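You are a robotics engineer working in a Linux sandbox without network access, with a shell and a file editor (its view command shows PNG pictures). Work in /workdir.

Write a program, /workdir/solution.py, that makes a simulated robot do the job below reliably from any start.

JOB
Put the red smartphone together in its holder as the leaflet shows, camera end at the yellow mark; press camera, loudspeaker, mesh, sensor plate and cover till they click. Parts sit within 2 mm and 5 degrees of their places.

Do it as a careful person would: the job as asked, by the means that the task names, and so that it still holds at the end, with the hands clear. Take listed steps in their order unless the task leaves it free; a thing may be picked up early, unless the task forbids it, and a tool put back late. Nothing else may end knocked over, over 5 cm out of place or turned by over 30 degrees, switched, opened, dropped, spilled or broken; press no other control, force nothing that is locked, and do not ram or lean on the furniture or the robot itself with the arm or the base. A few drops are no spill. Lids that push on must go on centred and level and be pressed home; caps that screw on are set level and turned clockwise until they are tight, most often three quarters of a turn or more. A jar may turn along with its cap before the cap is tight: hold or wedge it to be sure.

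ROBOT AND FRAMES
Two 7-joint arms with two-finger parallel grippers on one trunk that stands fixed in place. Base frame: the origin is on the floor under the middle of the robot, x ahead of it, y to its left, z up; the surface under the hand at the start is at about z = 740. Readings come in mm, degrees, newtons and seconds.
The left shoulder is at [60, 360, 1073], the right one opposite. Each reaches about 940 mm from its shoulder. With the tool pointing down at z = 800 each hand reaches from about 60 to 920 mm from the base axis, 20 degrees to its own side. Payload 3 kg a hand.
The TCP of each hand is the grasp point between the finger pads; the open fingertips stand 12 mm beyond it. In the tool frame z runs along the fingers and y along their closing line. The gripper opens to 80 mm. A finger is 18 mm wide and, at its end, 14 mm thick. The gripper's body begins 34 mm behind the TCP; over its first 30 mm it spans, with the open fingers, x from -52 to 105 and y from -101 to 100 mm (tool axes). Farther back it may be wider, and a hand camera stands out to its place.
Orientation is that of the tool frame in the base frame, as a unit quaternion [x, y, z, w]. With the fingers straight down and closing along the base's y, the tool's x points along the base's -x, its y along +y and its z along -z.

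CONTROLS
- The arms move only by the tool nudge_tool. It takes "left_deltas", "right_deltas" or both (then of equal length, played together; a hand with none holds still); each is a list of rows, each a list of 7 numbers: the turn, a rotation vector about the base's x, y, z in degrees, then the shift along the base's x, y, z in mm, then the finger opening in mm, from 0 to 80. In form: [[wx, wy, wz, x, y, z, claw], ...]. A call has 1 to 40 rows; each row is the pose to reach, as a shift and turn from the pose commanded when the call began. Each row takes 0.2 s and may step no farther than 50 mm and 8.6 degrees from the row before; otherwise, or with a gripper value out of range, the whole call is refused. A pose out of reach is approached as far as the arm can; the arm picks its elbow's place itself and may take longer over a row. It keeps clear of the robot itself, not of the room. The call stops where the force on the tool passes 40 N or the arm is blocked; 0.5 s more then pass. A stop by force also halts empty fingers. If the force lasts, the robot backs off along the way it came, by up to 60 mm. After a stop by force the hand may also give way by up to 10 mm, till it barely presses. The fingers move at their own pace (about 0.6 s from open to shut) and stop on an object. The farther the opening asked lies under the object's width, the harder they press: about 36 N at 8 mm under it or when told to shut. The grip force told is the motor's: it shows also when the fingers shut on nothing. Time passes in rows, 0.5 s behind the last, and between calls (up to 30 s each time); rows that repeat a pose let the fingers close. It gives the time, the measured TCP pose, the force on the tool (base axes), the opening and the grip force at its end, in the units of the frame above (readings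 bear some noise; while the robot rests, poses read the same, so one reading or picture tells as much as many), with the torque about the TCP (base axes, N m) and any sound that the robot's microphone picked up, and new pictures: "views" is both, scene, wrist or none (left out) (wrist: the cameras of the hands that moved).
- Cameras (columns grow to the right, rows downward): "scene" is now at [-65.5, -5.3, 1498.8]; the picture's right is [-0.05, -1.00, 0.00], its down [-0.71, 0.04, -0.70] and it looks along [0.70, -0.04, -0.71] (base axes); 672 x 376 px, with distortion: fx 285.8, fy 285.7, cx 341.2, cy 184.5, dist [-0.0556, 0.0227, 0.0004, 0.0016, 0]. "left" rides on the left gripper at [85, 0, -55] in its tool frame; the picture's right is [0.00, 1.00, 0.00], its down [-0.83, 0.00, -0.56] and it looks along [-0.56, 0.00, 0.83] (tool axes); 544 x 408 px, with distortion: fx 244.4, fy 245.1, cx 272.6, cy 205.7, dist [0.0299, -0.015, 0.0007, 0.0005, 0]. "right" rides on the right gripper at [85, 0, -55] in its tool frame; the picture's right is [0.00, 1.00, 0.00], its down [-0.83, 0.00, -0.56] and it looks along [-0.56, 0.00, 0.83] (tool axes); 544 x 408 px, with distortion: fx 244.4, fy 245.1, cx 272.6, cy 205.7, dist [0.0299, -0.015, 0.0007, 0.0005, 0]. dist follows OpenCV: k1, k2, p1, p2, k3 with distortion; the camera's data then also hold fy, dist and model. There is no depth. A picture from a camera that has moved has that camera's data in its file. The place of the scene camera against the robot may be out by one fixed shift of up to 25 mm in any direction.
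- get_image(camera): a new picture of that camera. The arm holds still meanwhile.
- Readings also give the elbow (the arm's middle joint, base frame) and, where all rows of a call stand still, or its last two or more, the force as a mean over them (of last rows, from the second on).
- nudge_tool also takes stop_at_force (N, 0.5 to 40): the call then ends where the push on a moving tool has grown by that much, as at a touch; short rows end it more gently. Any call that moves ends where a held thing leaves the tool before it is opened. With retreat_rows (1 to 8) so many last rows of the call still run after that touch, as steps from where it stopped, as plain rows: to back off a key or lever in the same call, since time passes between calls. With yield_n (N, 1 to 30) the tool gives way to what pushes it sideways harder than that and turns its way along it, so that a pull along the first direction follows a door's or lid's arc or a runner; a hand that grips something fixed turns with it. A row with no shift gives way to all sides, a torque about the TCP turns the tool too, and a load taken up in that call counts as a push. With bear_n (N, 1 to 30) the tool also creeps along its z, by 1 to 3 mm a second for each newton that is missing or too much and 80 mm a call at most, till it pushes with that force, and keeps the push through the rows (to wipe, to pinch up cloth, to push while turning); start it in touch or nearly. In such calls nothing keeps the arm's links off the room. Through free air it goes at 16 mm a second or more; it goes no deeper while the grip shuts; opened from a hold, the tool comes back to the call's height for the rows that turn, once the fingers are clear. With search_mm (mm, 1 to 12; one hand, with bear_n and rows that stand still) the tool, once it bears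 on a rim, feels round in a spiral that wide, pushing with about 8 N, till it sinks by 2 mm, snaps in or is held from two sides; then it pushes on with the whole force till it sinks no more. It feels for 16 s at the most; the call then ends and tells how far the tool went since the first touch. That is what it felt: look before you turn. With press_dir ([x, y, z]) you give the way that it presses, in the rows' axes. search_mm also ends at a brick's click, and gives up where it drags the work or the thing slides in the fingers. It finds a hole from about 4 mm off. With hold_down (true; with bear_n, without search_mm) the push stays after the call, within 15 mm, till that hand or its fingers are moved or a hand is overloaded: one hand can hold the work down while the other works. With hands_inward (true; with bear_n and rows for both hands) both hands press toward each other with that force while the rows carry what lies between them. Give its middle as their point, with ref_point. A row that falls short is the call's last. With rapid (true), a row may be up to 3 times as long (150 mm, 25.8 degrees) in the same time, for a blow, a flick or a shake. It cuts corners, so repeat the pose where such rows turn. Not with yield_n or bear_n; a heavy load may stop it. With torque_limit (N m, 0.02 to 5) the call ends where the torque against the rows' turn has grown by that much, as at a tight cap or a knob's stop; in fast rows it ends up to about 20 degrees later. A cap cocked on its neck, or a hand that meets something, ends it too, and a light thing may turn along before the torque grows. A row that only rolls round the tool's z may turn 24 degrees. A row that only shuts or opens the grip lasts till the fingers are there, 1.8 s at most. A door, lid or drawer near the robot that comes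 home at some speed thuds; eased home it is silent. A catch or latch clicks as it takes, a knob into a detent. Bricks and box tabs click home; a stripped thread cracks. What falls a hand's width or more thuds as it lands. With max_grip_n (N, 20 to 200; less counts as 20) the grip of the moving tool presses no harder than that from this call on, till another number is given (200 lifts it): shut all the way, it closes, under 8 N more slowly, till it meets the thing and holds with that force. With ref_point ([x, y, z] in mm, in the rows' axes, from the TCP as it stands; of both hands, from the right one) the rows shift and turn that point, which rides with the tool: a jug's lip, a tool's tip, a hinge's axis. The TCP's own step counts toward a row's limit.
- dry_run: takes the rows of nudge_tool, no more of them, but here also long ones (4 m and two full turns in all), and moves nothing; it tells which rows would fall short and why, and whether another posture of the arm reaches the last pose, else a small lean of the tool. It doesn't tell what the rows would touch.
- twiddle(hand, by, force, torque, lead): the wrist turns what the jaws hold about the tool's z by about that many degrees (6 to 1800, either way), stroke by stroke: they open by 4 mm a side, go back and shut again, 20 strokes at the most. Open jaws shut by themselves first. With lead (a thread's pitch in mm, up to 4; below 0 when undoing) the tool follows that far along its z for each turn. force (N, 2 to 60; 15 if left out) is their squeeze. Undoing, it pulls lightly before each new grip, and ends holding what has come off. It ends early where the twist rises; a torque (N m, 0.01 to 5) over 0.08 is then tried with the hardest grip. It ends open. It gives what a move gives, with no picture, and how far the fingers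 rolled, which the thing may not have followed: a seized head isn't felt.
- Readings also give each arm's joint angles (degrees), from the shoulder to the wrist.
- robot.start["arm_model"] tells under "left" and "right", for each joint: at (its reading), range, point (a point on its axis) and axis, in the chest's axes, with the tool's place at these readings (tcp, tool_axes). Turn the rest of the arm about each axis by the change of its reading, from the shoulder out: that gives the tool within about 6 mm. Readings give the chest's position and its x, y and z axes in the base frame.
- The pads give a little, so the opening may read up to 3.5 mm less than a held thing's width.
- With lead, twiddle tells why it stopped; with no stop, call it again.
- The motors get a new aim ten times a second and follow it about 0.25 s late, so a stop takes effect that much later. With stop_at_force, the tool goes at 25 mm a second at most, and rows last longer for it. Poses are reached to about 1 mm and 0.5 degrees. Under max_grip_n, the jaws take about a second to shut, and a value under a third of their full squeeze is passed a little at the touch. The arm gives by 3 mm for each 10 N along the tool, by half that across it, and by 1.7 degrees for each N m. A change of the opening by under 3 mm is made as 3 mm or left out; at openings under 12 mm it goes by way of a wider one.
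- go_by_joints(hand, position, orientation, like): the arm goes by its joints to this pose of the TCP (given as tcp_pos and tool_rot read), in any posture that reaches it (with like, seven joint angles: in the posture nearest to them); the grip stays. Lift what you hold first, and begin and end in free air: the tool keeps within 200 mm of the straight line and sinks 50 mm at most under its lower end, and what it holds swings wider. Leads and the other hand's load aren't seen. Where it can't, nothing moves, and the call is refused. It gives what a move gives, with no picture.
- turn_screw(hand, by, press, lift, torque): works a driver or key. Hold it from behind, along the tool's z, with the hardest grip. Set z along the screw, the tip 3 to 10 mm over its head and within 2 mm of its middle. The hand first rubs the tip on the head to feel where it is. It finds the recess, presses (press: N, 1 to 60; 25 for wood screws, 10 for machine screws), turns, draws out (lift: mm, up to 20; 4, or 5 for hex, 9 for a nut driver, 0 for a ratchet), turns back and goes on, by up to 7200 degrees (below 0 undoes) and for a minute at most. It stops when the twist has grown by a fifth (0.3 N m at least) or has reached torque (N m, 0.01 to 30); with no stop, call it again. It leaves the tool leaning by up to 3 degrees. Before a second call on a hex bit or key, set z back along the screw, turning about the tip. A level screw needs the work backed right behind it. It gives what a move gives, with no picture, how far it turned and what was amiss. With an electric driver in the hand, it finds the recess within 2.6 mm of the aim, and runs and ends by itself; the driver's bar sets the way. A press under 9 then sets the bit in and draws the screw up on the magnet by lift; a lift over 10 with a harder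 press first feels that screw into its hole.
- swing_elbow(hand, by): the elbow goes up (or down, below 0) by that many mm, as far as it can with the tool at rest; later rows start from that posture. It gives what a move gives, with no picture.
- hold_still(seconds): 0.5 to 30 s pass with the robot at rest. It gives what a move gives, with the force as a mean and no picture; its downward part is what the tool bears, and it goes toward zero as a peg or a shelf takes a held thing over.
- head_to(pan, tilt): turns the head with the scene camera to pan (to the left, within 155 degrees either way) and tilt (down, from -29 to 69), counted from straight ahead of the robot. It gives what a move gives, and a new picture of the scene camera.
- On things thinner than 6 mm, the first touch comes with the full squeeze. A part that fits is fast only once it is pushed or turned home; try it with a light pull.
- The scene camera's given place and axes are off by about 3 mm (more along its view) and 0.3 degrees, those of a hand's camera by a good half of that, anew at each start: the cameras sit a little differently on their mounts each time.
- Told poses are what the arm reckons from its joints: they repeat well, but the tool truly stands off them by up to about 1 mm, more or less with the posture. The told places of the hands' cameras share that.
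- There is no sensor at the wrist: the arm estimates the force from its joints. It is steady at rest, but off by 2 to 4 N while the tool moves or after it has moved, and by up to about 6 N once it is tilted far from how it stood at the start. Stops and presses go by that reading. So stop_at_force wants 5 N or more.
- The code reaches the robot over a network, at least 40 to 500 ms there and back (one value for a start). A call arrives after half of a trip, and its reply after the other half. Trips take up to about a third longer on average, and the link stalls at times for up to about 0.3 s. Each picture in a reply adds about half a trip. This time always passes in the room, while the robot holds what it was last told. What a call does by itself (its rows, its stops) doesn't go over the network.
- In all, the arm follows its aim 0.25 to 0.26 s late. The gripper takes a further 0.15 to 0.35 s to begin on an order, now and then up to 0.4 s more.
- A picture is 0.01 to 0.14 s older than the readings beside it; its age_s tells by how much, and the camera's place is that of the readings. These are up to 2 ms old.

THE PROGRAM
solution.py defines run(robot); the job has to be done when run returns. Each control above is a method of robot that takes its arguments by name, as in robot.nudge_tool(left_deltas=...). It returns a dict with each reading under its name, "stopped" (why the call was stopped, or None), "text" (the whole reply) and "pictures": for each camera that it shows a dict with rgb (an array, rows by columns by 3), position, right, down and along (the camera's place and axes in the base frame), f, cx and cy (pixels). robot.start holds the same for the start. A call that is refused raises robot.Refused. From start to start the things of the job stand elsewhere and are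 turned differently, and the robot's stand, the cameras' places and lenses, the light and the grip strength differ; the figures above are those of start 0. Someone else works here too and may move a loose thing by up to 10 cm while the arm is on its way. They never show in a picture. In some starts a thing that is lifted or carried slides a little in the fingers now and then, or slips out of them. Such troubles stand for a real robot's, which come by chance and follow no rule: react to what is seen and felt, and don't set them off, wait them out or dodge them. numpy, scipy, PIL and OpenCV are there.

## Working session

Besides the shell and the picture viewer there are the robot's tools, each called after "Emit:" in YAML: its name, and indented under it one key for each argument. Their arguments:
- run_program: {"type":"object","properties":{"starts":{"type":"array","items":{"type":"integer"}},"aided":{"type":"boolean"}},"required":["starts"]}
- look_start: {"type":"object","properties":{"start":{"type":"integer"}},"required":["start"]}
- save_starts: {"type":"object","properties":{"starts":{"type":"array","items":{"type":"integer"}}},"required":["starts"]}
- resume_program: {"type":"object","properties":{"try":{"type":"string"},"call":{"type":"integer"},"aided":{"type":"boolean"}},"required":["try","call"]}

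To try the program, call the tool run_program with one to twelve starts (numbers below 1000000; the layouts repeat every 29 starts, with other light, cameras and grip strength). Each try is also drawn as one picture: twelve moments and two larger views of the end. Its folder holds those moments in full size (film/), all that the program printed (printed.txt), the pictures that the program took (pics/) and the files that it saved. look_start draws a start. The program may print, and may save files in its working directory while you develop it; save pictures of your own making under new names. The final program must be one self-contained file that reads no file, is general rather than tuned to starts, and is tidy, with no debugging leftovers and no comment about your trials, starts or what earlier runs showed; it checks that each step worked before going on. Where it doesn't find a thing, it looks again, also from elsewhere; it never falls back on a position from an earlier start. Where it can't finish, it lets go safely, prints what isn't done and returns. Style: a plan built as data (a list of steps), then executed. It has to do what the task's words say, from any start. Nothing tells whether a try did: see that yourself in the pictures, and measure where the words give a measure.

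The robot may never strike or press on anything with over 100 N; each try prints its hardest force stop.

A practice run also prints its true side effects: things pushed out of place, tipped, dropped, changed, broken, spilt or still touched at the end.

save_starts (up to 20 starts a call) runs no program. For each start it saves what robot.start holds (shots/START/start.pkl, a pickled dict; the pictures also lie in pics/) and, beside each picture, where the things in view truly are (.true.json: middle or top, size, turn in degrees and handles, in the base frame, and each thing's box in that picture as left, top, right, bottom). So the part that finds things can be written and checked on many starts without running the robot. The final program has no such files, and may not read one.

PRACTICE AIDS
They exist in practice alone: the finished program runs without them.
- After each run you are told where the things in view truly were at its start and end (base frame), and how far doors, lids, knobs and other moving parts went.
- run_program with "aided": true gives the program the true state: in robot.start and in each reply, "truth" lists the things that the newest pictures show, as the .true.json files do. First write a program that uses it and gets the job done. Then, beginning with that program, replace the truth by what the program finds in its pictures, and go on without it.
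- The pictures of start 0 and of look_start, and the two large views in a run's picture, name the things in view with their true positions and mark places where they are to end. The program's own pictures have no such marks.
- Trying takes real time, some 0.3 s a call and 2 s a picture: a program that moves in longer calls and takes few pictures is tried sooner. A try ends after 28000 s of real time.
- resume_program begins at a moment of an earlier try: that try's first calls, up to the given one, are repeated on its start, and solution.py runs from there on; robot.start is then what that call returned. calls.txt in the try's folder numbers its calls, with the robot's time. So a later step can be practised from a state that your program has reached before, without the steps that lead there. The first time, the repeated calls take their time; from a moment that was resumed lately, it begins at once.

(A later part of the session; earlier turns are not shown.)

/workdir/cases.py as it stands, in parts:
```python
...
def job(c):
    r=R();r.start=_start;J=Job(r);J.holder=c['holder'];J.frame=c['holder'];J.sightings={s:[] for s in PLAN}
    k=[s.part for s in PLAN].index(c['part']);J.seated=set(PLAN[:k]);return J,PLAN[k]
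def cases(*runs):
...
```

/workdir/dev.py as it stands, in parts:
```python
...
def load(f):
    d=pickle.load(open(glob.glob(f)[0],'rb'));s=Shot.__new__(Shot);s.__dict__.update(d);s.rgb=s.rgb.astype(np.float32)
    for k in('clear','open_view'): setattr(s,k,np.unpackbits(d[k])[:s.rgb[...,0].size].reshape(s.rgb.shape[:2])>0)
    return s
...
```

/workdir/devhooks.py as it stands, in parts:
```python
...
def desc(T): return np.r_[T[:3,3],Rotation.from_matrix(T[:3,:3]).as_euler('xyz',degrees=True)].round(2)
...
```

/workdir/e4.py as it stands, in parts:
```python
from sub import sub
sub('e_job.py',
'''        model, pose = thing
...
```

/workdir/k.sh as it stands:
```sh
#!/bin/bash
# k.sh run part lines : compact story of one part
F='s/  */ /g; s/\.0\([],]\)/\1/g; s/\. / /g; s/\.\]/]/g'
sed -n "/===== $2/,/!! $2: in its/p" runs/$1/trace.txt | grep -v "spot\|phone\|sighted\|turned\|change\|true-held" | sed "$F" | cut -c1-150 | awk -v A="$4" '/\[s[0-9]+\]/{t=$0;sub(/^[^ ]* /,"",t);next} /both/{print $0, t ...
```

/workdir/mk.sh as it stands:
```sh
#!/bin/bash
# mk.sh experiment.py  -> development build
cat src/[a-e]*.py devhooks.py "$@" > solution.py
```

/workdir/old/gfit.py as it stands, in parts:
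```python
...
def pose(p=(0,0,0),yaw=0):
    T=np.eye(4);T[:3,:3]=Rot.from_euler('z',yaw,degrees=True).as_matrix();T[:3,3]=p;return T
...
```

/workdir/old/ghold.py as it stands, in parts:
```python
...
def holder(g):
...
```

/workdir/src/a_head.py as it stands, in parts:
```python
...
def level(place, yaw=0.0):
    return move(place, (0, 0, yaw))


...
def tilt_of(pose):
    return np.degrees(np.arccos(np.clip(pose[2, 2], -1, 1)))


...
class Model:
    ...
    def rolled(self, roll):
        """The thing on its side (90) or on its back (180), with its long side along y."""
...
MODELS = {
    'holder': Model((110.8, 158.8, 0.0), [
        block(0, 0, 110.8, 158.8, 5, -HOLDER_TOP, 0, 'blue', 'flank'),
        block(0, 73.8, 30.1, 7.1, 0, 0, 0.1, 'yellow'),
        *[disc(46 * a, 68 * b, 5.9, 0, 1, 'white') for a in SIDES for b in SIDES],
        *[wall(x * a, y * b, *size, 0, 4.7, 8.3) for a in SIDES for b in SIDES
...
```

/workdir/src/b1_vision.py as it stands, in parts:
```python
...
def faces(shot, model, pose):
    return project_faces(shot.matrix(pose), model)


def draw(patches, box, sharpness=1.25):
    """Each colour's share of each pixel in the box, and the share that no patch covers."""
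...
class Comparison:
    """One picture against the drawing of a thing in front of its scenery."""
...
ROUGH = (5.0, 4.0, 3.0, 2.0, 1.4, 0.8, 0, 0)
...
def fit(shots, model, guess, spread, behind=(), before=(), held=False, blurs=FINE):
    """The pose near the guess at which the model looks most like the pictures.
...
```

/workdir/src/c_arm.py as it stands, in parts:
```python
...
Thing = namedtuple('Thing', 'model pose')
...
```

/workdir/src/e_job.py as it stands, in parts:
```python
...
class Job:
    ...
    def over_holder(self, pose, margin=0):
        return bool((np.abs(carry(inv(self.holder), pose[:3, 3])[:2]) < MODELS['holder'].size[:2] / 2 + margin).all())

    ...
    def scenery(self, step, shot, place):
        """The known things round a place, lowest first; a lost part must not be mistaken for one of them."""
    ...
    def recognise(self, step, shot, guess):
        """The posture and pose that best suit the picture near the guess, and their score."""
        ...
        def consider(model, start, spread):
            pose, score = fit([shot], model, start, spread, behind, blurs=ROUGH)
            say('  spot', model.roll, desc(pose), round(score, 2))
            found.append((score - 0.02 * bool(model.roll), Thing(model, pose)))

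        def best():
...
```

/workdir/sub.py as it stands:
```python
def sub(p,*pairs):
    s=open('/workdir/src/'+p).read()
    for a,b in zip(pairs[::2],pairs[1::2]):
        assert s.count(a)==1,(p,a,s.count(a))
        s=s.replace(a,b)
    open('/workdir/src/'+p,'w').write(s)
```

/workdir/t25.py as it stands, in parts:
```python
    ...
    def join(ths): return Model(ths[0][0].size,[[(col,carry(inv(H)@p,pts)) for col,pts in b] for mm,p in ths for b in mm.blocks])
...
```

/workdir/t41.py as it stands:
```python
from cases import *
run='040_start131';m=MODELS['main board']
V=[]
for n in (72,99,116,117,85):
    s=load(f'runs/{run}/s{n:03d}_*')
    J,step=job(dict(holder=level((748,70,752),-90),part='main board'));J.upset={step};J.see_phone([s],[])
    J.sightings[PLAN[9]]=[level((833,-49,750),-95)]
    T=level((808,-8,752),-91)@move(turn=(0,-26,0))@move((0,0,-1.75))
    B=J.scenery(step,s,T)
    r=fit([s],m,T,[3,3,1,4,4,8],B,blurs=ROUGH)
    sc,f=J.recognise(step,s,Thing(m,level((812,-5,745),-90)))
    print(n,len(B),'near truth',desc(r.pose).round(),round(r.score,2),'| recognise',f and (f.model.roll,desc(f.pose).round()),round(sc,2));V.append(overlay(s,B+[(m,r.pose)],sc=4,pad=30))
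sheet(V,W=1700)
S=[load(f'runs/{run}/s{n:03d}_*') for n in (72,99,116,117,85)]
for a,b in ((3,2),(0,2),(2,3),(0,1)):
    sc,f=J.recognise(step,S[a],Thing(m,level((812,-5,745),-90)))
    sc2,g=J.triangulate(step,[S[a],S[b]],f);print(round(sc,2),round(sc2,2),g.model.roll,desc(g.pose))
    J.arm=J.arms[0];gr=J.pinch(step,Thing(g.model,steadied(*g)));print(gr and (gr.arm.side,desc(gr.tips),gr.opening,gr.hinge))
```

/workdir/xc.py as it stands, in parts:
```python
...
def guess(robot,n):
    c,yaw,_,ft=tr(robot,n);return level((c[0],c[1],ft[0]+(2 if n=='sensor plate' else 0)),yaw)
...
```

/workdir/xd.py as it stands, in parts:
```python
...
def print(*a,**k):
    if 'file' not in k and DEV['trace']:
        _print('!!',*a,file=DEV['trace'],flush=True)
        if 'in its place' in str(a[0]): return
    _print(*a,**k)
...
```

View /workdir/m.png

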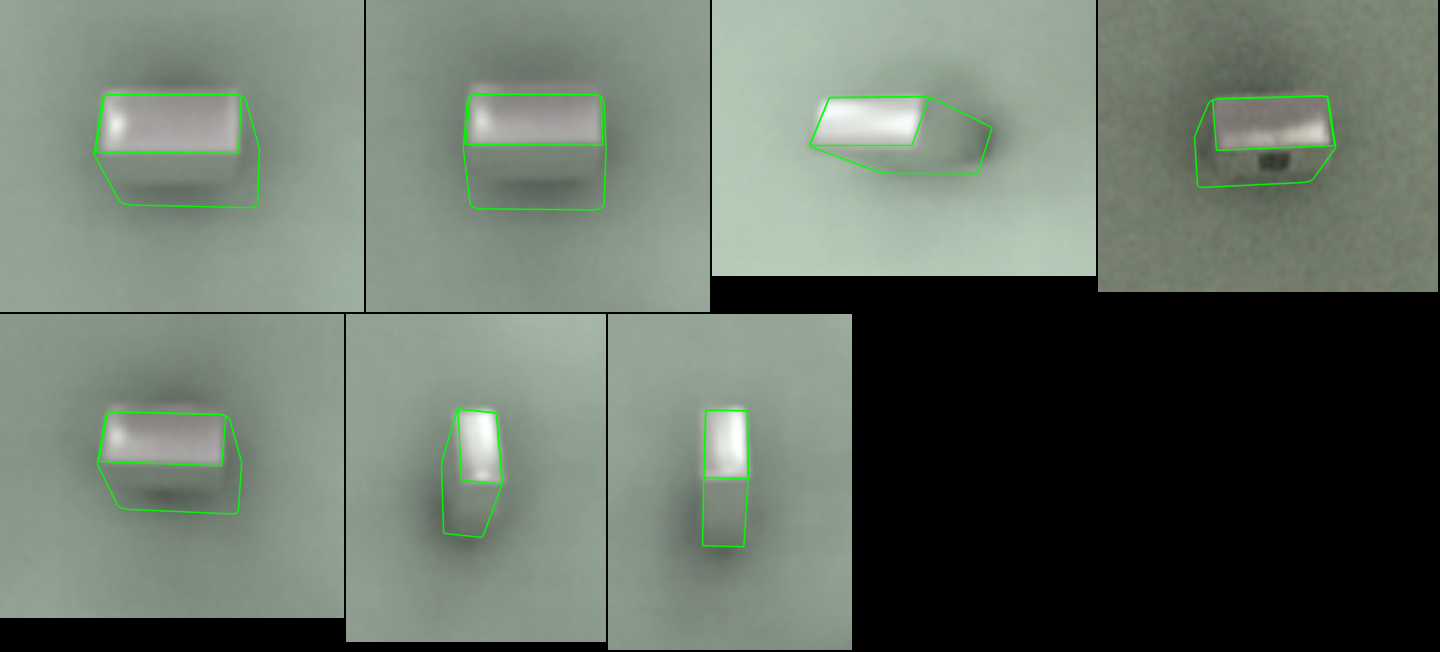

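```bash
cd /workdir && cat > t44.py <<'E'
from cases import *
C=pickle.load(open('side.pkl','rb'));C=[c[:4] for c in C if c[1] in('earpiece','motor')]
C+=[('040_start152','earpiece',n,([622,-30,746],1,90,[740,753])) for n in (81,90,113,114,115,135,136)]+[('040_start152','earpiece',n,([757,-92,746],1,90,[740,753])) for n in (77,78,79)]
_layers=Comparison.layers
MODE=[0]
def layers(self,pose):
    shares,rest=draw(faces(self.shot,self.model,pose),self.box)
    if MODE[0] and self.model.roll==90 and 'flank' in shares: 
        k=MODE[0];rest=rest+k*shares['flank'];shares['flank']=shares['flank']*(1-k)
    return list(shares),np.concatenate([np.stack(list(shares.values()),axis=2),self.backdrop*rest[...,None]],axis=2)
Comparison.layers=layers
for run,part,n,t in C:
    s=load(f'runs/{run}/s{n:03d}_*');m=MODELS[part].rolled(90);out=[]
    hy={'028':70,'030':-30,'037':20,'040':-30}
    h=[c for c in cases(run)][0]['holder']
    for MODE[0] in (0,0.7,1):
        J,step=job(dict(holder=h,part=part));J.upset={step}
        B=J.scenery(step,s,level(t[0]))
        r=max((fit([s],m,level((*t[0][:2],t[3][0]),y),[3,3,1,4,4,8],B,blurs=ROUGH) for y in range(0,360,30)),key=lambda r:r.score)
        F=[];say=lambda *w:F.append((w[3],w[2]))
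        sc,f=J.recognise(step,s,Thing(MODELS[part],level((*t[0][:2],743),-90)))
        tr=max([a for a,p in F if np.hypot(*(p[:2]-t[0][:2]))<8],default=-1);fa=max([a for a,p in F if np.hypot(*(p[:2]-t[0][:2]))>=8],default=-1)
        out.append(f'{r.score:.2f} tilt {tilt_of(r.pose):2.0f} true {tr:.2f} false {fa:5.2f}')
    print(run,n,' | '.join(out),flush=True)
E
python t44.py
```

```text
028_start71 139 0.68 tilt 13 true -1.00 false -1.00 | 0.70 tilt 13 true -1.00 false -1.00 | 0.69 tilt 15 true -1.00 false -1.00
030_start67 33 0.76 tilt  2 true -1.00 false -1.00 | 0.76 tilt  2 true -1.00 false -1.00 | 0.75 tilt  2 true -1.00 false -1.00
030_start67 40 0.42 tilt  8 true -1.00 false -1.00 | 0.46 tilt 11 true -1.00 false -1.00 | 0.48 tilt  9 true -1.00 false -1.00
037_start135 61 0.54 tilt  2 true -1.00 false -1.00 | 0.55 tilt  2 true -1.00 false -1.00 | 0.60 tilt  8 true -1.00 false -1.00
037_start135 64 0.63 tilt  6 true -1.00 false -1.00 | 0.64 tilt 11 true -1.00 false -1.00 | 0.64 tilt  9 true -1.00 false -1.00
037_start135 90 0.57 tilt 15 true -1.00 false -1.00 | 0.59 tilt 10 true -1.00 false -1.00 | 0.57 tilt  5 true -1.00 false -1.00
040_start152 81 0.32 tilt 16 true -1.00 false -1.00 | 0.51 tilt 14 true -1.00 false -1.00 | 0.61 tilt 16 true -1.00 false -1.00
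040_start152 90 0.28 tilt 18 true -1.00 false -1.00 | 0.47 tilt 17 true -1.00 false -1.00 | 0.49 tilt  5 true -1.00 false -1.00
040_start152 113 0.36 tilt 13 true -1.00 false -1.00 | 0.51 tilt 13 true -1.00 false -1.00 | 0.53 tilt 16 true -1.00 false -1.00
040_start152 114 0.39 tilt 12 true -1.00 false -1.00 | 0.36 tilt 17 true -1.00 false -1.00 | 0.40 tilt 16 true -1.00 false -1.00
040_start152 115 0.42 tilt 16 true -1.00 false -1.00 | 0.54 tilt 16 true -1.00 false -1.00 | 0.49 tilt  9 true -1.00 false -1.00
040_start152 135 0.66 tilt  7 true -1.00 false -1.00 | 0.68 tilt  7 true -1.00 false -1.00 | 0.69 tilt  6 true -1.00 false -1.00
040_start152 136 0.61 tilt  6 true -1.00 false -1.00 | 0.64 tilt  7 true -1.00 false -1.00 | 0.66 tilt 10 true -1.00 false -1.00
040_start152 77 0.61 tilt 11 true -1.00 false -1.00 | 0.58 tilt 20 true -1.00 false -1.00 | 0.58 tilt 24 true -1.00 false -1.00
040_start152 78 0.57 tilt 10 true -1.00 false -1.00 | 0.67 tilt 23 true -1.00 false -1.00 | 0.52 tilt 25 true -1.00 false -1.00
040_start152 79 0.59 tilt 12 true -1.00 false -1.00 | 0.66 tilt 20 true -1.00 false -1.00 | 0.70 tilt 20 true -1.00 false -1.00
```

```bash
cd /workdir && sed -i 's/F=\[\];say=lambda/import dev;F=[];dev.say=lambda/; s/for MODE\[0\] in (0,0.7,1)/for MODE[0] in (0,0.7)/' t44.py && python t44.py
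```

```text
028_start71 139 0.68 tilt 13 true 0.68 false -1.00 | 0.70 tilt 13 true 0.71 false -1.00
030_start67 33 0.76 tilt  2 true 0.74 false  0.00 | 0.76 tilt  2 true 0.75 false  0.00
030_start67 40 0.42 tilt  8 true 0.41 false  0.30 | 0.46 tilt 11 true 0.44 false  0.31
037_start135 61 0.54 tilt  2 true 0.54 false  0.44 | 0.55 tilt  2 true 0.46 false  0.44
037_start135 64 0.63 tilt  6 true 0.58 false -2.74 | 0.64 tilt 11 true 0.61 false -2.74
037_start135 90 0.57 tilt 15 true 0.52 false  0.29 | 0.59 tilt 10 true 0.59 false -42.75
040_start152 81 0.32 tilt 16 true 0.36 false  0.34 | 0.51 tilt 14 true 0.50 false  0.43
040_start152 90 0.28 tilt 18 true 0.26 false  0.35 | 0.47 tilt 17 true 0.47 false  0.53
040_start152 113 0.36 tilt 13 true 0.35 false  0.50 | 0.51 tilt 13 true 0.51 false  0.54
040_start152 114 0.39 tilt 12 true 0.38 false  0.29 | 0.36 tilt 17 true 0.38 false  0.29
040_start152 115 0.42 tilt 16 true 0.43 false  0.43 | 0.54 tilt 16 true 0.55 false  0.45
040_start152 135 0.66 tilt  7 true 0.65 false -0.09 | 0.68 tilt  7 true 0.68 false -0.09
040_start152 136 0.61 tilt  6 true 0.61 false -0.09 | 0.64 tilt  7 true 0.66 false -0.09
040_start152 77 0.61 tilt 11 true 0.58 false -1.00 | 0.58 tilt 20 true 0.44 false  0.60
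040_start152 78 0.57 tilt 10 true 0.46 false  0.56 | 0.67 tilt 23 true 0.41 false  0.56
040_start152 79 0.59 tilt 12 true 0.63 false -1.00 | 0.66 tilt 20 true 0.66 false -1.00
```

```bash
cd /workdir && python - <<'E'
from sub import sub
sub('e_job.py',
"""            found.append((score - 0.02 * bool(model.roll), Thing(model, pose)))
""","""            astray = max(0, np.linalg.norm(pose[:2, 3] - guess.pose[:2, 3]) - 25)
            buried = self.over_holder(pose, -2) and pose[2, 3] < self.holder[2, 3] - 9
            found.append((score - 0.02 * bool(model.roll) - 0.002 * astray - 0.2 * buried, Thing(model, pose)))
""")
E
cat > t45.py <<'E'
from cases import *
C=pickle.load(open('side.pkl','rb'));C=[c[:4] for c in C if c[1] in('earpiece','motor')]
C+=[('040_start152','earpiece',n,([622,-30,746],1,90,[740,753])) for n in (81,90,113,114,115,135,136)]+[('040_start152','earpiece',n,([757,-92,746],1,90,[740,753])) for n in (77,78,79)]
for run,part,n,t in C:
    s=load(f'runs/{run}/s{n:03d}_*');h=cases(run)[0]['holder']
    J,step=job(dict(holder=h,part=part));J.upset={step}
    sc,f=J.recognise(step,s,Thing(MODELS[part],level((*t[0][:2],743),-90)))
    print(run,n,t[0],round(sc,2),f.model.roll,desc(f.pose).round(),flush=True)
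E
python t45.py; python t41.py | tail -8
```

```text
028_start71 139 [816.0, 0.0, 746.0] 0.66 90 [817.  -2. 736.   3.  14. 109.]
030_start67 33 [770.0, -90.0, 746.0] 0.72 90 [770. -91. 740.  -1.   5.  90.]
030_start67 40 [626.0, -29.0, 746.0] 0.39 90 [627. -32. 746.  -1.   8.  89.]
037_start135 61 [778.0, -103.0, 746.0] 0.52 90 [ 778. -103.  740.   -1.    2. -165.]
037_start135 64 [572.0, -60.0, 746.0] 0.56 90 [573. -58. 741.  10.  12. -87.]
037_start135 90 [573.0, -61.0, 746.0] 0.5 90 [578. -57. 745.  14.  16. -86.]
040_start152 81 [622, -30, 746] 0.34 90 [622. -31. 736.  -2.  11.  89.]
040_start152 90 [622, -30, 746] 0.29 90 [654. -25. 764.  17.  26.  17.]
040_start152 113 [622, -30, 746] 0.33 90 [ 682.    9.  746.   32.    5. -170.]
040_start152 114 [622, -30, 746] 0.36 90 [624. -30. 731.   9.  11. -87.]
040_start152 115 [622, -30, 746] 0.41 90 [623. -32. 734. -10.  13.  86.]
040_start152 135 [622, -30, 746] 0.63 90 [618. -31. 736.  -5.  11.  85.]
040_start152 136 [622, -30, 746] 0.59 90 [621. -30. 739.   5.  -1. -93.]
040_start152 77 [757, -92, 746] 0.56 90 [ 754.  -90.  728.    0.    5. -176.]
040_start152 78 [757, -92, 746] 0.47 180 [803. -49. 746.  -5.  -2.  88.]
040_start152 79 [757, -92, 746] 0.61 90 [ 754.  -89.  736.  -14.   -7. -178.]
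0.53 0.48 0 [808.2   -9.64 750.57  -0.5  -25.95 -91.15]
('left', array([807.59, -32.14, 763.49,  -4.44,  35.93,  87.88]), 36, None)
0.4 0.42 0 [808.46 -10.05 750.4    0.06 -26.29 -91.16]
('left', array([807.91, -32.48, 763.54,  -4.45,  36.26,  87.99]), 36, None)
0.32 0.47 0 [808.2   -9.66 750.56  -0.56 -25.9  -91.11]
('left', array([807.61, -32.17, 763.48,  -4.44,  35.87,  87.91]), 36, None)
0.4 0.46 0 [808.34  -9.54 750.96  -1.29 -26.   -91.14]
('left', array([807.6 , -31.86, 763.15,  -6.66,  35.94,  87.28]), 36, None)
```

```bash
cd /workdir && ./k.sh 040_start135 frame 30 | cut -c1-150; grep -E "^#(43|44|45|53|62) " runs/040_start135/log.txt | sed 's/  */ /g' | cut -c1-700
```

```text
#19 ===== frame real 43
#21 both 0 [718.74 191.91 751.35 -0.11 -0.16 -89.15] 0.74 lift [0.08 0.12] [s015] ([719, 191, 752], -89, 0, [750, 755])
#23 at grip left [-0 -0 0.4 0 0 90 ] 0 72 0 [-0.04 0.12 0.1 -0 -0.11 -0.06]
#24 gap 57.2
#24 held [ 0.06 0 0.9 -0.17 -0 0 ] 0.6
#26 DROP at [747.3, -30.9, 785.5]
!! frame: the left arm stopped in row 0: the held thing left the tool; trying again
#41 both 0 [737.45 42.03 748.42 -0.17 -11.69 -90.19] 0.79 lift [5.88 0.18] [s028] ([738, 43, 751], -90, 12, [743, 759])
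#41 stroke right [-32.45 -1.85 0 ] [ 0 0 4.8 11.69 -0.03 90.13]
#44 stroked stopped in row 6 (right hand): the force on the tool passed its limit at 40 N (the readings are from after the stop); the commanded pose i
#50 both 0 [736.99 46.15 748.21 -0.04 -10.67 -90.18] 0.79 lift [5.37 0.05] [s031] ([737, 47, 750], -90, 11, [743, 758])
#50 stroke right [-2.03 32.44 0 ] [-0 0 4.8 10.67 -0.03 90.19]
#53 stroked None [ 1.23 -12.59 -10 0.34 -0.23 -0.11]
#59 both 0 [738.93 55.67 744.28 -0.01 4.78 -90.07] 0.77 lift [2.41 0.01] [s034] ([739, 55, 745], -90, 5, [740, 750])
#59 stroke left [-18.32 26.85 0 ] [ 0 0 4.8 -4.78 0.03 90.35]
#62 stroked None [ 2.55 -2.61 -4.92 -0.57 -0.34 -0.06]
#66 both 0 [724.66 77.68 744.19 0 -0.19 -88.68] 0.77 lift [0.1 0.01] [s036] ([724, 77, 745], -89, 0, [743, 748])
#69 at grip left [-0 0 0.4 0 0 90 ] 0 63 0 [-0.11 0.38 -0.31 -0 -0.11 0.4 ]
#70 gap 57.2
#70 held [ 0.09 0 0.17 -0.15 -0 -0 ] 0.67
#72 held [-0.01 -0 0.02 -0.04 -0 -0 ] 0.77
#76 placed None [ 0.25 -0.01 0.44 0.04 -0 -0.05]
#80 both 0 [748.68 -29.35 753.37 -0 -0.1 -89.64] 0.8 lift [0.05 0 ] [s040] ([748, -30, 754], -90, 0, [752, 757])
#80 SITS? [ 0.06 0.26 0.29 -0 -0.1 0.14] proud 0.34
!! frame: in its place
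#43 nudge_tool right t=124.0 real=115/0.7 (2, array([ 0. , 0. , 0. , -0.09, 0.11, -6.94, 0. ])) {} at [736.5, 42.7, 768.7] F [0.5, 0.6, 0.3] w 0.0 28.3 J [28, 72, 5, 48, -6, 60, 33] right joints allow a turn about the tool's z of: [90.0, -250.0]
#44 nudge_tool right t=125.8 real=116/1.2 (13, array([ 0. , 0. , 0. , -32.45, -1.85, 0. , 0. ])) {'bear_n': 6, 'press_dir': [0, 0, -1], 'stop_at_force': 22} at [735.5, 44.2, 765.4] F [-1.0, 0.0, 3.1] w 9.9 0.1 J [28, 72, 5, 48, -6, 60, 33] right joints allow a turn about the tool's z of: [90.0, -250.0] | stops so far: 1, the hardest at 40 N | stopped in row 6 (right hand): the force on the tool passed its limit at 40 N (the readings are from after the stop); the commanded pose is now the measured one
#45 nudge_tool right t=127.0 real=117/0.8 (3, array([-0., -0., 0., 0., 0., 15., 0.])) {} at [736.1, 43.1, 779.6] F [-0.7, -0.6, -0.4] w 0.0 0.1 J [28, 70, 5, 50, -6, 60, 33] right joints allow a turn about the tool's z of: [90.0, -250.0] | stops so far: 1, the hardest at 40 N
#53 nudge_tool right t=162.1 real=145/1.8 (13, array([ 0. , 0. , 0. , -2.03, 32.44, 0. , 0. ])) {'bear_n': 6, 'press_dir': [0, 0, -1], 'stop_at_force': 22} at [736.2, 66.8, 757.8] F [1.0, -3.8, 4.9] w 0.0 28.2 J [31, 82, 4, 30, -4, 67, 33] right hand out of reach, approached as far as the arm can: row 10 (row 10: the arm is stretched; short by 0.0 mm and 0.0 degrees) | right joints allow a turn about the tool's z of: [80.0, -240.0] | stops so far: 1, the hardest at 40 N
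#62 nudge_tool left t=190.2 real=169/2.3 (13, array([ 0. , 0. , 0. , -18.32, 26.85, 0. , 0. ])) {'bear_n': 6, 'press_dir': [0, 0, -1], 'stop_at_force': 22} at [723.0, 79.7, 759.0] F [4.7, -2.9, 6.5] w 0.0 23.5 J [21, 55, 2, 82, -2, 43, 24] left joints allow a turn about the tool's z of: [260.0, -110.0] | stops so far: 1, the hardest at 40 N
```

```bash
cd /workdir && cp -r src old/src8 && sed -i 's/^SEED=5/SEED=6/' xf.py && ./mk.sh xd.py xf.py && python fin.py /tmp/final.py
```

```text
1566 lines
```

Emit:
run_program:
  starts: [131,130,137,144]
  aided: true

```text
start 131: the program ran to its end; ended at 727 s after 274 calls; force stops 0; side effects: none; picture: runs/041_start131/film.png
truly, at the start (base frame, mm): compact phone frame middle [728.0, 289.0, 752.0], turned -88.0 degrees; earpiece middle [686.0, -123.0, 752.0], turned -90.0 degrees; vibration motor middle [636.0, -120.0, 752.0], turned -96.0 degrees; charging port board middle [738.0, -126.0, 752.0], turned -96.0 degrees; small main board middle [844.0, -131.0, 752.0], turned -91.0 degrees; compact battery middle [833.0, -49.0, 753.0], turned -95.0 degrees; twin camera middle [759.0, -45.0, 753.0], turned -97.0 degrees; loudspeaker middle [703.0, -41.0, 752.0], turned -90.0 degrees; slotted speaker mesh middle [647.0, -38.0, 751.0], turned -93.0 degrees; fingerprint sensor plate middle [790.0, -128.0, 750.0], turned -95.0 degrees; compact back cover middle [602.0, 128.0, 745.0], turned -13.0 degrees; new small screen middle [640.0, -270.0, 752.0], turned -90.0 degrees; parts mat middle [728.0, 245.0, 745.0], turned -90.0 degrees; parts mat middle [728.0, -270.0, 745.0], turned -90.0 degrees; keypad middle [712.0, -405.0, 762.0], turned -90.0 degrees; front cover middle [738.0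, -405.0, 760.0], turned -90.0 degrees
truly, at the end (base frame, mm): compact phone frame middle [748.0, 70.0, 754.0], turned -90.0 degrees; compact back cover middle [748.0, 70.0, 759.0], turned -90.0 degrees; keypad middle [712.0, -405.0, 762.0], turned -90.0 degrees; new small screen middle [640.0, -270.0, 752.0], turned -90.0 degrees; front cover middle [738.0, -405.0, 760.0], turned -90.0 degrees; cracked small screen middle [764.0, -405.0, 760.0], turned -90.0 degrees; red scrap tray middle [738.0, -535.0, 751.0], turned -90.0 degrees; parts mat middle [728.0, -270.0, 745.0], turned -90.0 degrees; parts mat middle [728.0, 245.0, 745.0], turned -90.0 degrees
frame: the left arm stopped in row 0: the held thing left the tool; trying again
camera: the left arm stopped in row 0: the held thing left the tool; trying again
motor: the left arm stopped in row 0: the held thing left the tool; trying again
port board: the right arm stopped in row 0: the held thing left the tool; trying again
main board: the right arm stopped in row 0: the held thing left the tool; trying again
cover: the left arm stopped in row 0: the held thing left the tool; trying again
calls 274 real 568

start 130: the program ran to its end; ended at 1016 s after 366 calls; force stops 0; side effects: none; picture: runs/041_start130/film.png
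truly, at the start (base frame, mm): compact phone frame middle [704.0, 170.0, 752.0], turned -75.0 degrees; earpiece middle [694.0, -233.0, 752.0], turned -83.0 degrees; vibration motor middle [644.0, -237.0, 752.0], turned -89.0 degrees; charging port board middle [745.0, -230.0, 752.0], turned -89.0 degrees; small main board middle [851.0, -222.0, 752.0], turned -84.0 degrees; compact battery middle [829.0, -142.0, 753.0], turned -88.0 degrees; twin camera middle [756.0, -147.0, 753.0], turned -90.0 degrees; loudspeaker middle [700.0, -151.0, 752.0], turned -83.0 degrees; slotted speaker mesh middle [644.0, -154.0, 751.0], turned -86.0 degrees; fingerprint sensor plate middle [797.0, -226.0, 750.0], turned -88.0 degrees; compact back cover middle [781.0, 89.0, 748.0], turned -66.0 degrees; new small screen middle [640.0, -370.0, 752.0], turned -90.0 degrees; parts mat middle [728.0, -370.0, 745.0], turned -90.0 degrees; parts mat middle [743.0, -190.0, 745.0], turned -86.0 degrees; parts mat middle [714.0, 127.0, 745.0], turned -77.0 degrees; keypad middle [712.0, -505.0, 762.0], turned -90.0 degrees
truly, at the end (base frame, mm): compact phone frame middle [748.0, -30.0, 754.0], turned -90.0 degrees; compact back cover middle [748.0, -30.0, 759.0], turned -90.0 degrees; new small screen middle [640.0, -370.0, 752.0], turned -90.0 degrees; keypad middle [712.0, -505.0, 762.0], turned -90.0 degrees; front cover middle [738.0, -505.0, 760.0], turned -90.0 degrees; parts mat middle [728.0, -370.0, 745.0], turned -90.0 degrees; cracked small screen middle [764.0, -505.0, 760.0], turned -90.0 degrees; red scrap tray middle [738.0, -635.0, 751.0], turned -90.0 degrees; parts mat middle [744.0, -189.0, 745.0], turned -86.0 degrees; parts mat middle [714.0, 127.0, 745.0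], turned -77.0 degrees
frame: the left arm stopped in row 0: the held thing left the tool; trying again
camera: the right arm stopped in row 0: the held thing left the tool; trying again
earpiece: the right arm stopped in row 0: the held thing left the tool; trying again
motor: the right arm stopped in row 0: the held thing left the tool; trying again
loudspeaker: the right arm stopped in row 0: the held thing left the tool; trying again
port board: the right arm stopped in row 0: the held thing left the tool; trying again
main board: the right arm stopped in row 0: the held thing left the tool; trying again
sensor plate: the right arm stopped in row 0: the held thing left the tool; trying again
sensor plate: the fingers closed to 3.6 mm on it; trying again
battery: the right arm stopped in row 0: the held thing left the tool; trying again
cover: the left arm stopped in row 0: the held thing left the tool; trying again
calls 366 real 846

start 137: the program ran to its end; ended at 1004 s after 403 calls; force stops 0; side effects: none; picture: runs/041_start137/film.png
truly, at the start (base frame, mm): compact phone frame middle [723.0, 234.0, 752.0], turned -87.0 degrees; earpiece middle [644.0, -190.0, 752.0], turned -87.0 degrees; vibration motor middle [594.0, -190.0, 752.0], turned -93.0 degrees; charging port board middle [696.0, -190.0, 752.0], turned -93.0 degrees; small main board middle [802.0, -189.0, 752.0], turned -88.0 degrees; compact battery middle [786.0, -107.0, 753.0], turned -92.0 degrees; twin camera middle [712.0, -108.0, 753.0], turned -94.0 degrees; loudspeaker middle [656.0, -108.0, 752.0], turned -87.0 degrees; slotted speaker mesh middle [600.0, -108.0, 751.0], turned -90.0 degrees; fingerprint sensor plate middle [748.0, -190.0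, 750.0], turned -92.0 degrees; compact back cover middle [604.0, 109.0, 747.0], turned -85.0 degrees; new small screen middle [640.0, -320.0, 752.0], turned -90.0 degrees; parts mat middle [723.0, 190.0, 745.0], turned -89.0 degrees; parts mat middle [696.0, -150.0, 745.0], turned -90.0 degrees; parts mat middle [728.0, -320.0, 745.0], turned -90.0 degrees; keypad middle [712.0, -455.0, 762.0], turned -90.0 degrees
truly, at the end (base frame, mm): compact phone frame middle [748.0, 20.0, 754.0], turned -90.0 degrees; earpiece middle [800.0, 13.0, 758.0], turned -90.0 degrees; vibration motor middle [800.0, 0.0, 758.0], turned -90.0 degrees; charging port board middle [698.0, 34.0, 757.0], turned -90.0 degrees; small main board middle [779.0, 20.0, 757.0], turned -90.0 degrees; compact battery middle [737.0, 20.0, 758.0], turned -90.0 degrees; twin camera middle [800.0, 34.0, 759.0], turned -90.0 degrees; loudspeaker middle [698.0, 6.0, 758.0], turned -91.0 degrees; slotted speaker mesh middle [694.0, 6.0, 761.0], turned -90.0 degrees; fingerprint sensor plate middle [779.0, 20.0, 760.0], turned -90.0 degrees; compact back cover middle [748.0, 20.0, 759.0], turned -90.0 degrees; new small screen middle [640.0, -320.0, 752.0], turned -90.0 degrees; keypad middle [712.0, -455.0, 762.0], turned -90.0 degrees; front cover middle [738.0, -455.0, 760.0], turned -90.0 degrees; cracked small screen middle [764.0, -455.0, 760.0], turned -90.0 degrees; parts mat middle [728.0, -320.0, 745.0], turned -90.0 degrees
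frame: the left arm stopped in row 0: the held thing left the tool; trying again
camera: the left arm stopped in row 0: the held thing left the tool; trying again
earpiece: the left arm stopped in row 0: the held thing left the tool; trying again
motor: the right arm stopped in row 0: the held thing left the tool; trying again
loudspeaker: the right arm stopped in row 0: the held thing left the tool; trying again
port board: the right arm stopped in row 0: the held thing left the tool; trying again
main board: the right arm stopped in row 0: the held thing left the tool; trying again
battery: the right arm stopped in row 0: the held thing left the tool; trying again
cover: the right arm stopped in row 0: the held thing left the tool; trying again
calls 403 real 778

start 144: the program ran to its end; ended at 1114 s after 360 calls; force stops 0; side effects: none; picture: runs/041_start144/film.png
truly, at the start (base frame, mm): compact phone frame middle [526.0, 131.0, 752.0], turned -50.0 degrees; earpiece middle [759.0, -178.0, 752.0], turned -45.0 degrees; vibration motor middle [722.0, -211.0, 752.0], turned -51.0 degrees; charging port board middle [797.0, -143.0, 752.0], turned -51.0 degrees; small main board middle [876.0, -72.0, 752.0], turned -46.0 degrees; compact battery middle [809.0, -22.0, 753.0], turned -50.0 degrees; twin camera middle [754.0, -71.0, 753.0], turned -52.0 degrees; loudspeaker middle [713.0, -109.0, 752.0], turned -45.0 degrees; slotted speaker mesh middle [671.0, -147.0, 751.0], turned -48.0 degrees; fingerprint sensor plate middle [836.0, -108.0, 750.0], turned -50.0 degrees; compact back cover middle [531.0, -8.0, 747.0], turned 123.0 degrees; parts mat middle [553.0, 97.0, 745.0], turned -52.0 degrees; parts mat middle [770.0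, -113.0, 745.0], turned -48.0 degrees; new small screen middle [856.0, -304.0, 752.0], turned -45.0 degrees; leaflet middle [913.0, 225.0, 873.0], turned -34.0 degrees
truly, at the end (base frame, mm): compact phone frame middle [691.0, 12.0, 754.0], turned -45.0 degrees; earpiece middle [734.0, 44.0, 758.0], turned -44.0 degrees; vibration motor middle [743.0, 34.0, 758.0], turned -45.0 degrees; small main board middle [714.0, 34.0, 757.0], turned -45.0 degrees; compact battery middle [685.0, 5.0, 758.0], turned -45.0 degrees; twin camera middle [719.0, 59.0, 759.0], turned -45.0 degrees; compact back cover middle [691.0, 12.0, 759.0], turned -45.0 degrees; parts mat middle [553.0, 97.0, 745.0], turned -52.0 degrees; new small screen middle [856.0, -304.0, 752.0], turned -45.0 degrees
frame: the left arm stopped in row 0: the held thing left the tool; trying again
earpiece: the right arm stopped in row 0: the held thing left the tool; trying again
motor: the right arm stopped in row 0: the held thing left the tool; trying again
loudspeaker: the right arm stopped in row 0: the held thing left the tool; trying again
mesh: the right arm stopped in row 0: the held thing left the tool; trying again
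main board: the right arm stopped in row 0: the held thing left the tool; trying again
main board: the fingers cannot get at it; trying again
main board: the fingers cannot get at it; trying again
battery: the right arm stopped in row 0: the held thing left the tool; trying again
cover: the right arm stopped in row 0: the held thing left the tool; trying again
calls 360 real 961
```

```bash
cd /workdir && ./k.sh 041_start144 "main board" 40 | cut -c1-135; for s in 131 130 137 144; do grep -c "pressed.*\(snap\|click\)" runs/041_start$s/trace.txt; grep -c go_by_j runs/041_start$s/log.txt; done; grep pressed runs/041_start144/trace.txt | cut -c1-100
```

```text
#182 ===== main board real 294
#185 both 0 [875.77 -71.71 750.22 -0.56 -0.42 -45.65] 0.67 lift [0.17 0.11] [s075] ([876, -72, 752], -46, 0, [750, 754])
#187 at grip right [ -0 -0 4.24 0 30 -90 ] -10 66 0 [-0.41 0.39 -0.19 -0.18 -0.03 -0.02]
#188 gap 47.3
#188 held [-0.28 -0.08 -1.64 -1.19 0 -0 ] 0.34
#190 DROP at [781.3, -16.5, 789.5]
!! main board: the right arm stopped in row 0: the held thing left the tool; trying again
#198 both 0 [843.4 -48.05 750.69 2.61 18.01 -49.55] 0.7 lift [7.42 0.48] [s079] ([844, -49, 752], -50, 18, [743, 762])
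!! main board: the fingers cannot get at it; trying again
#237 both 0 [843.54 -48.67 750.78 -0.47 18.72 -49.92] 0.44 lift [7.7 0.09] [s111] ([844, -49, 752], -50, 18, [743, 762])
!! main board: the fingers cannot get at it; trying again
#255 both 180 [533.19 39.19 752.58 10.02 18.26 -40.61] 0.28 lift [3.45 3.97] [s125] ([844, -49, 752], -50, 18, [743, 762])
#269 both 0 [843.36 -48.54 750.13 -0.24 18.17 -49.75] 0.48 lift [7.48 0.04] [s137] ([844, -49, 752], -50, 18, [743, 762])
#271 held up [ 2.73 0.3 -2.95 -0.05 0.27 -0.27] 5.916920335033581
#272 at grip right [-10.4 0.95 8.34 0 30 180 ] 0 36 None [ 2.73 0.3 -2.95 -0.05 0.27 -0.27]
#273 gap 20.6
#275 aside [604.12 -75.21 739.51 0 0 -44.85]
#281 both 0 [605.37 -74.57 739.88 -0.95 0.69 -45.24] 0.64 lift [0.29 0.18] [s139] ([605, -74, 742], -46, 0, [740, 744])
#283 at grip right [-0 0 1.6 0 0 90 ] 0 62 0 [ 0.38 0.29 -0.22 -0.17 0.19 0.1 ]
#284 gap 46.8
#284 held [ 0.04 -0.01 0.65 0.44 -0 -0 ] 0.54
#286 held [ 0.06 0 0.08 -1.34 0 0 ] 0.61
#289 placed None [ 0.18 -0.08 1.29 0.04 0.03 0.04]
#293 both 0 [714.22 35.04 755.24 -0.92 0.23 -44.88] 0.62 lift [0.1 0.18] [s143] ([714, 36, 757], -45, 0, [755, 759])
#293 SITS? [ 0.17 -0.34 0.23 -0.92 0.23 -0.17] proud 0.5
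!! main board: in its place
5
0
5
0
5
0
5
0
#58   pressed 22 : snap [ 0.5  -0.09  0.3   0.15  0.06 -0.04]
#133   pressed 22 : snap [ 0.47 -0.26 -0.23 -0.09 -0.21  0.01]
#168   pressed 22 : snap [ 0.12 -1.14 -0.69 -0.11  0.04  0.34]
#309   pressed 22 : snap [ 1.62 -0.72 -0.94 -0.18 -0.42  0.3 ]
#355   pressed 22  [ 0.9   0.06  0.42 -0.18 -0.42 -0.39]
#356   pressed 30 : snap [ 1.31 -0.1  -0.28 -0.28 -0.38 -0.39]
```

```bash
cd /workdir && python fin.py && cp solution.py old/final_v3.py && grep -n "say\|desc(\|pickle\|open(" solution.py | head
```

```text
1566 lines
```

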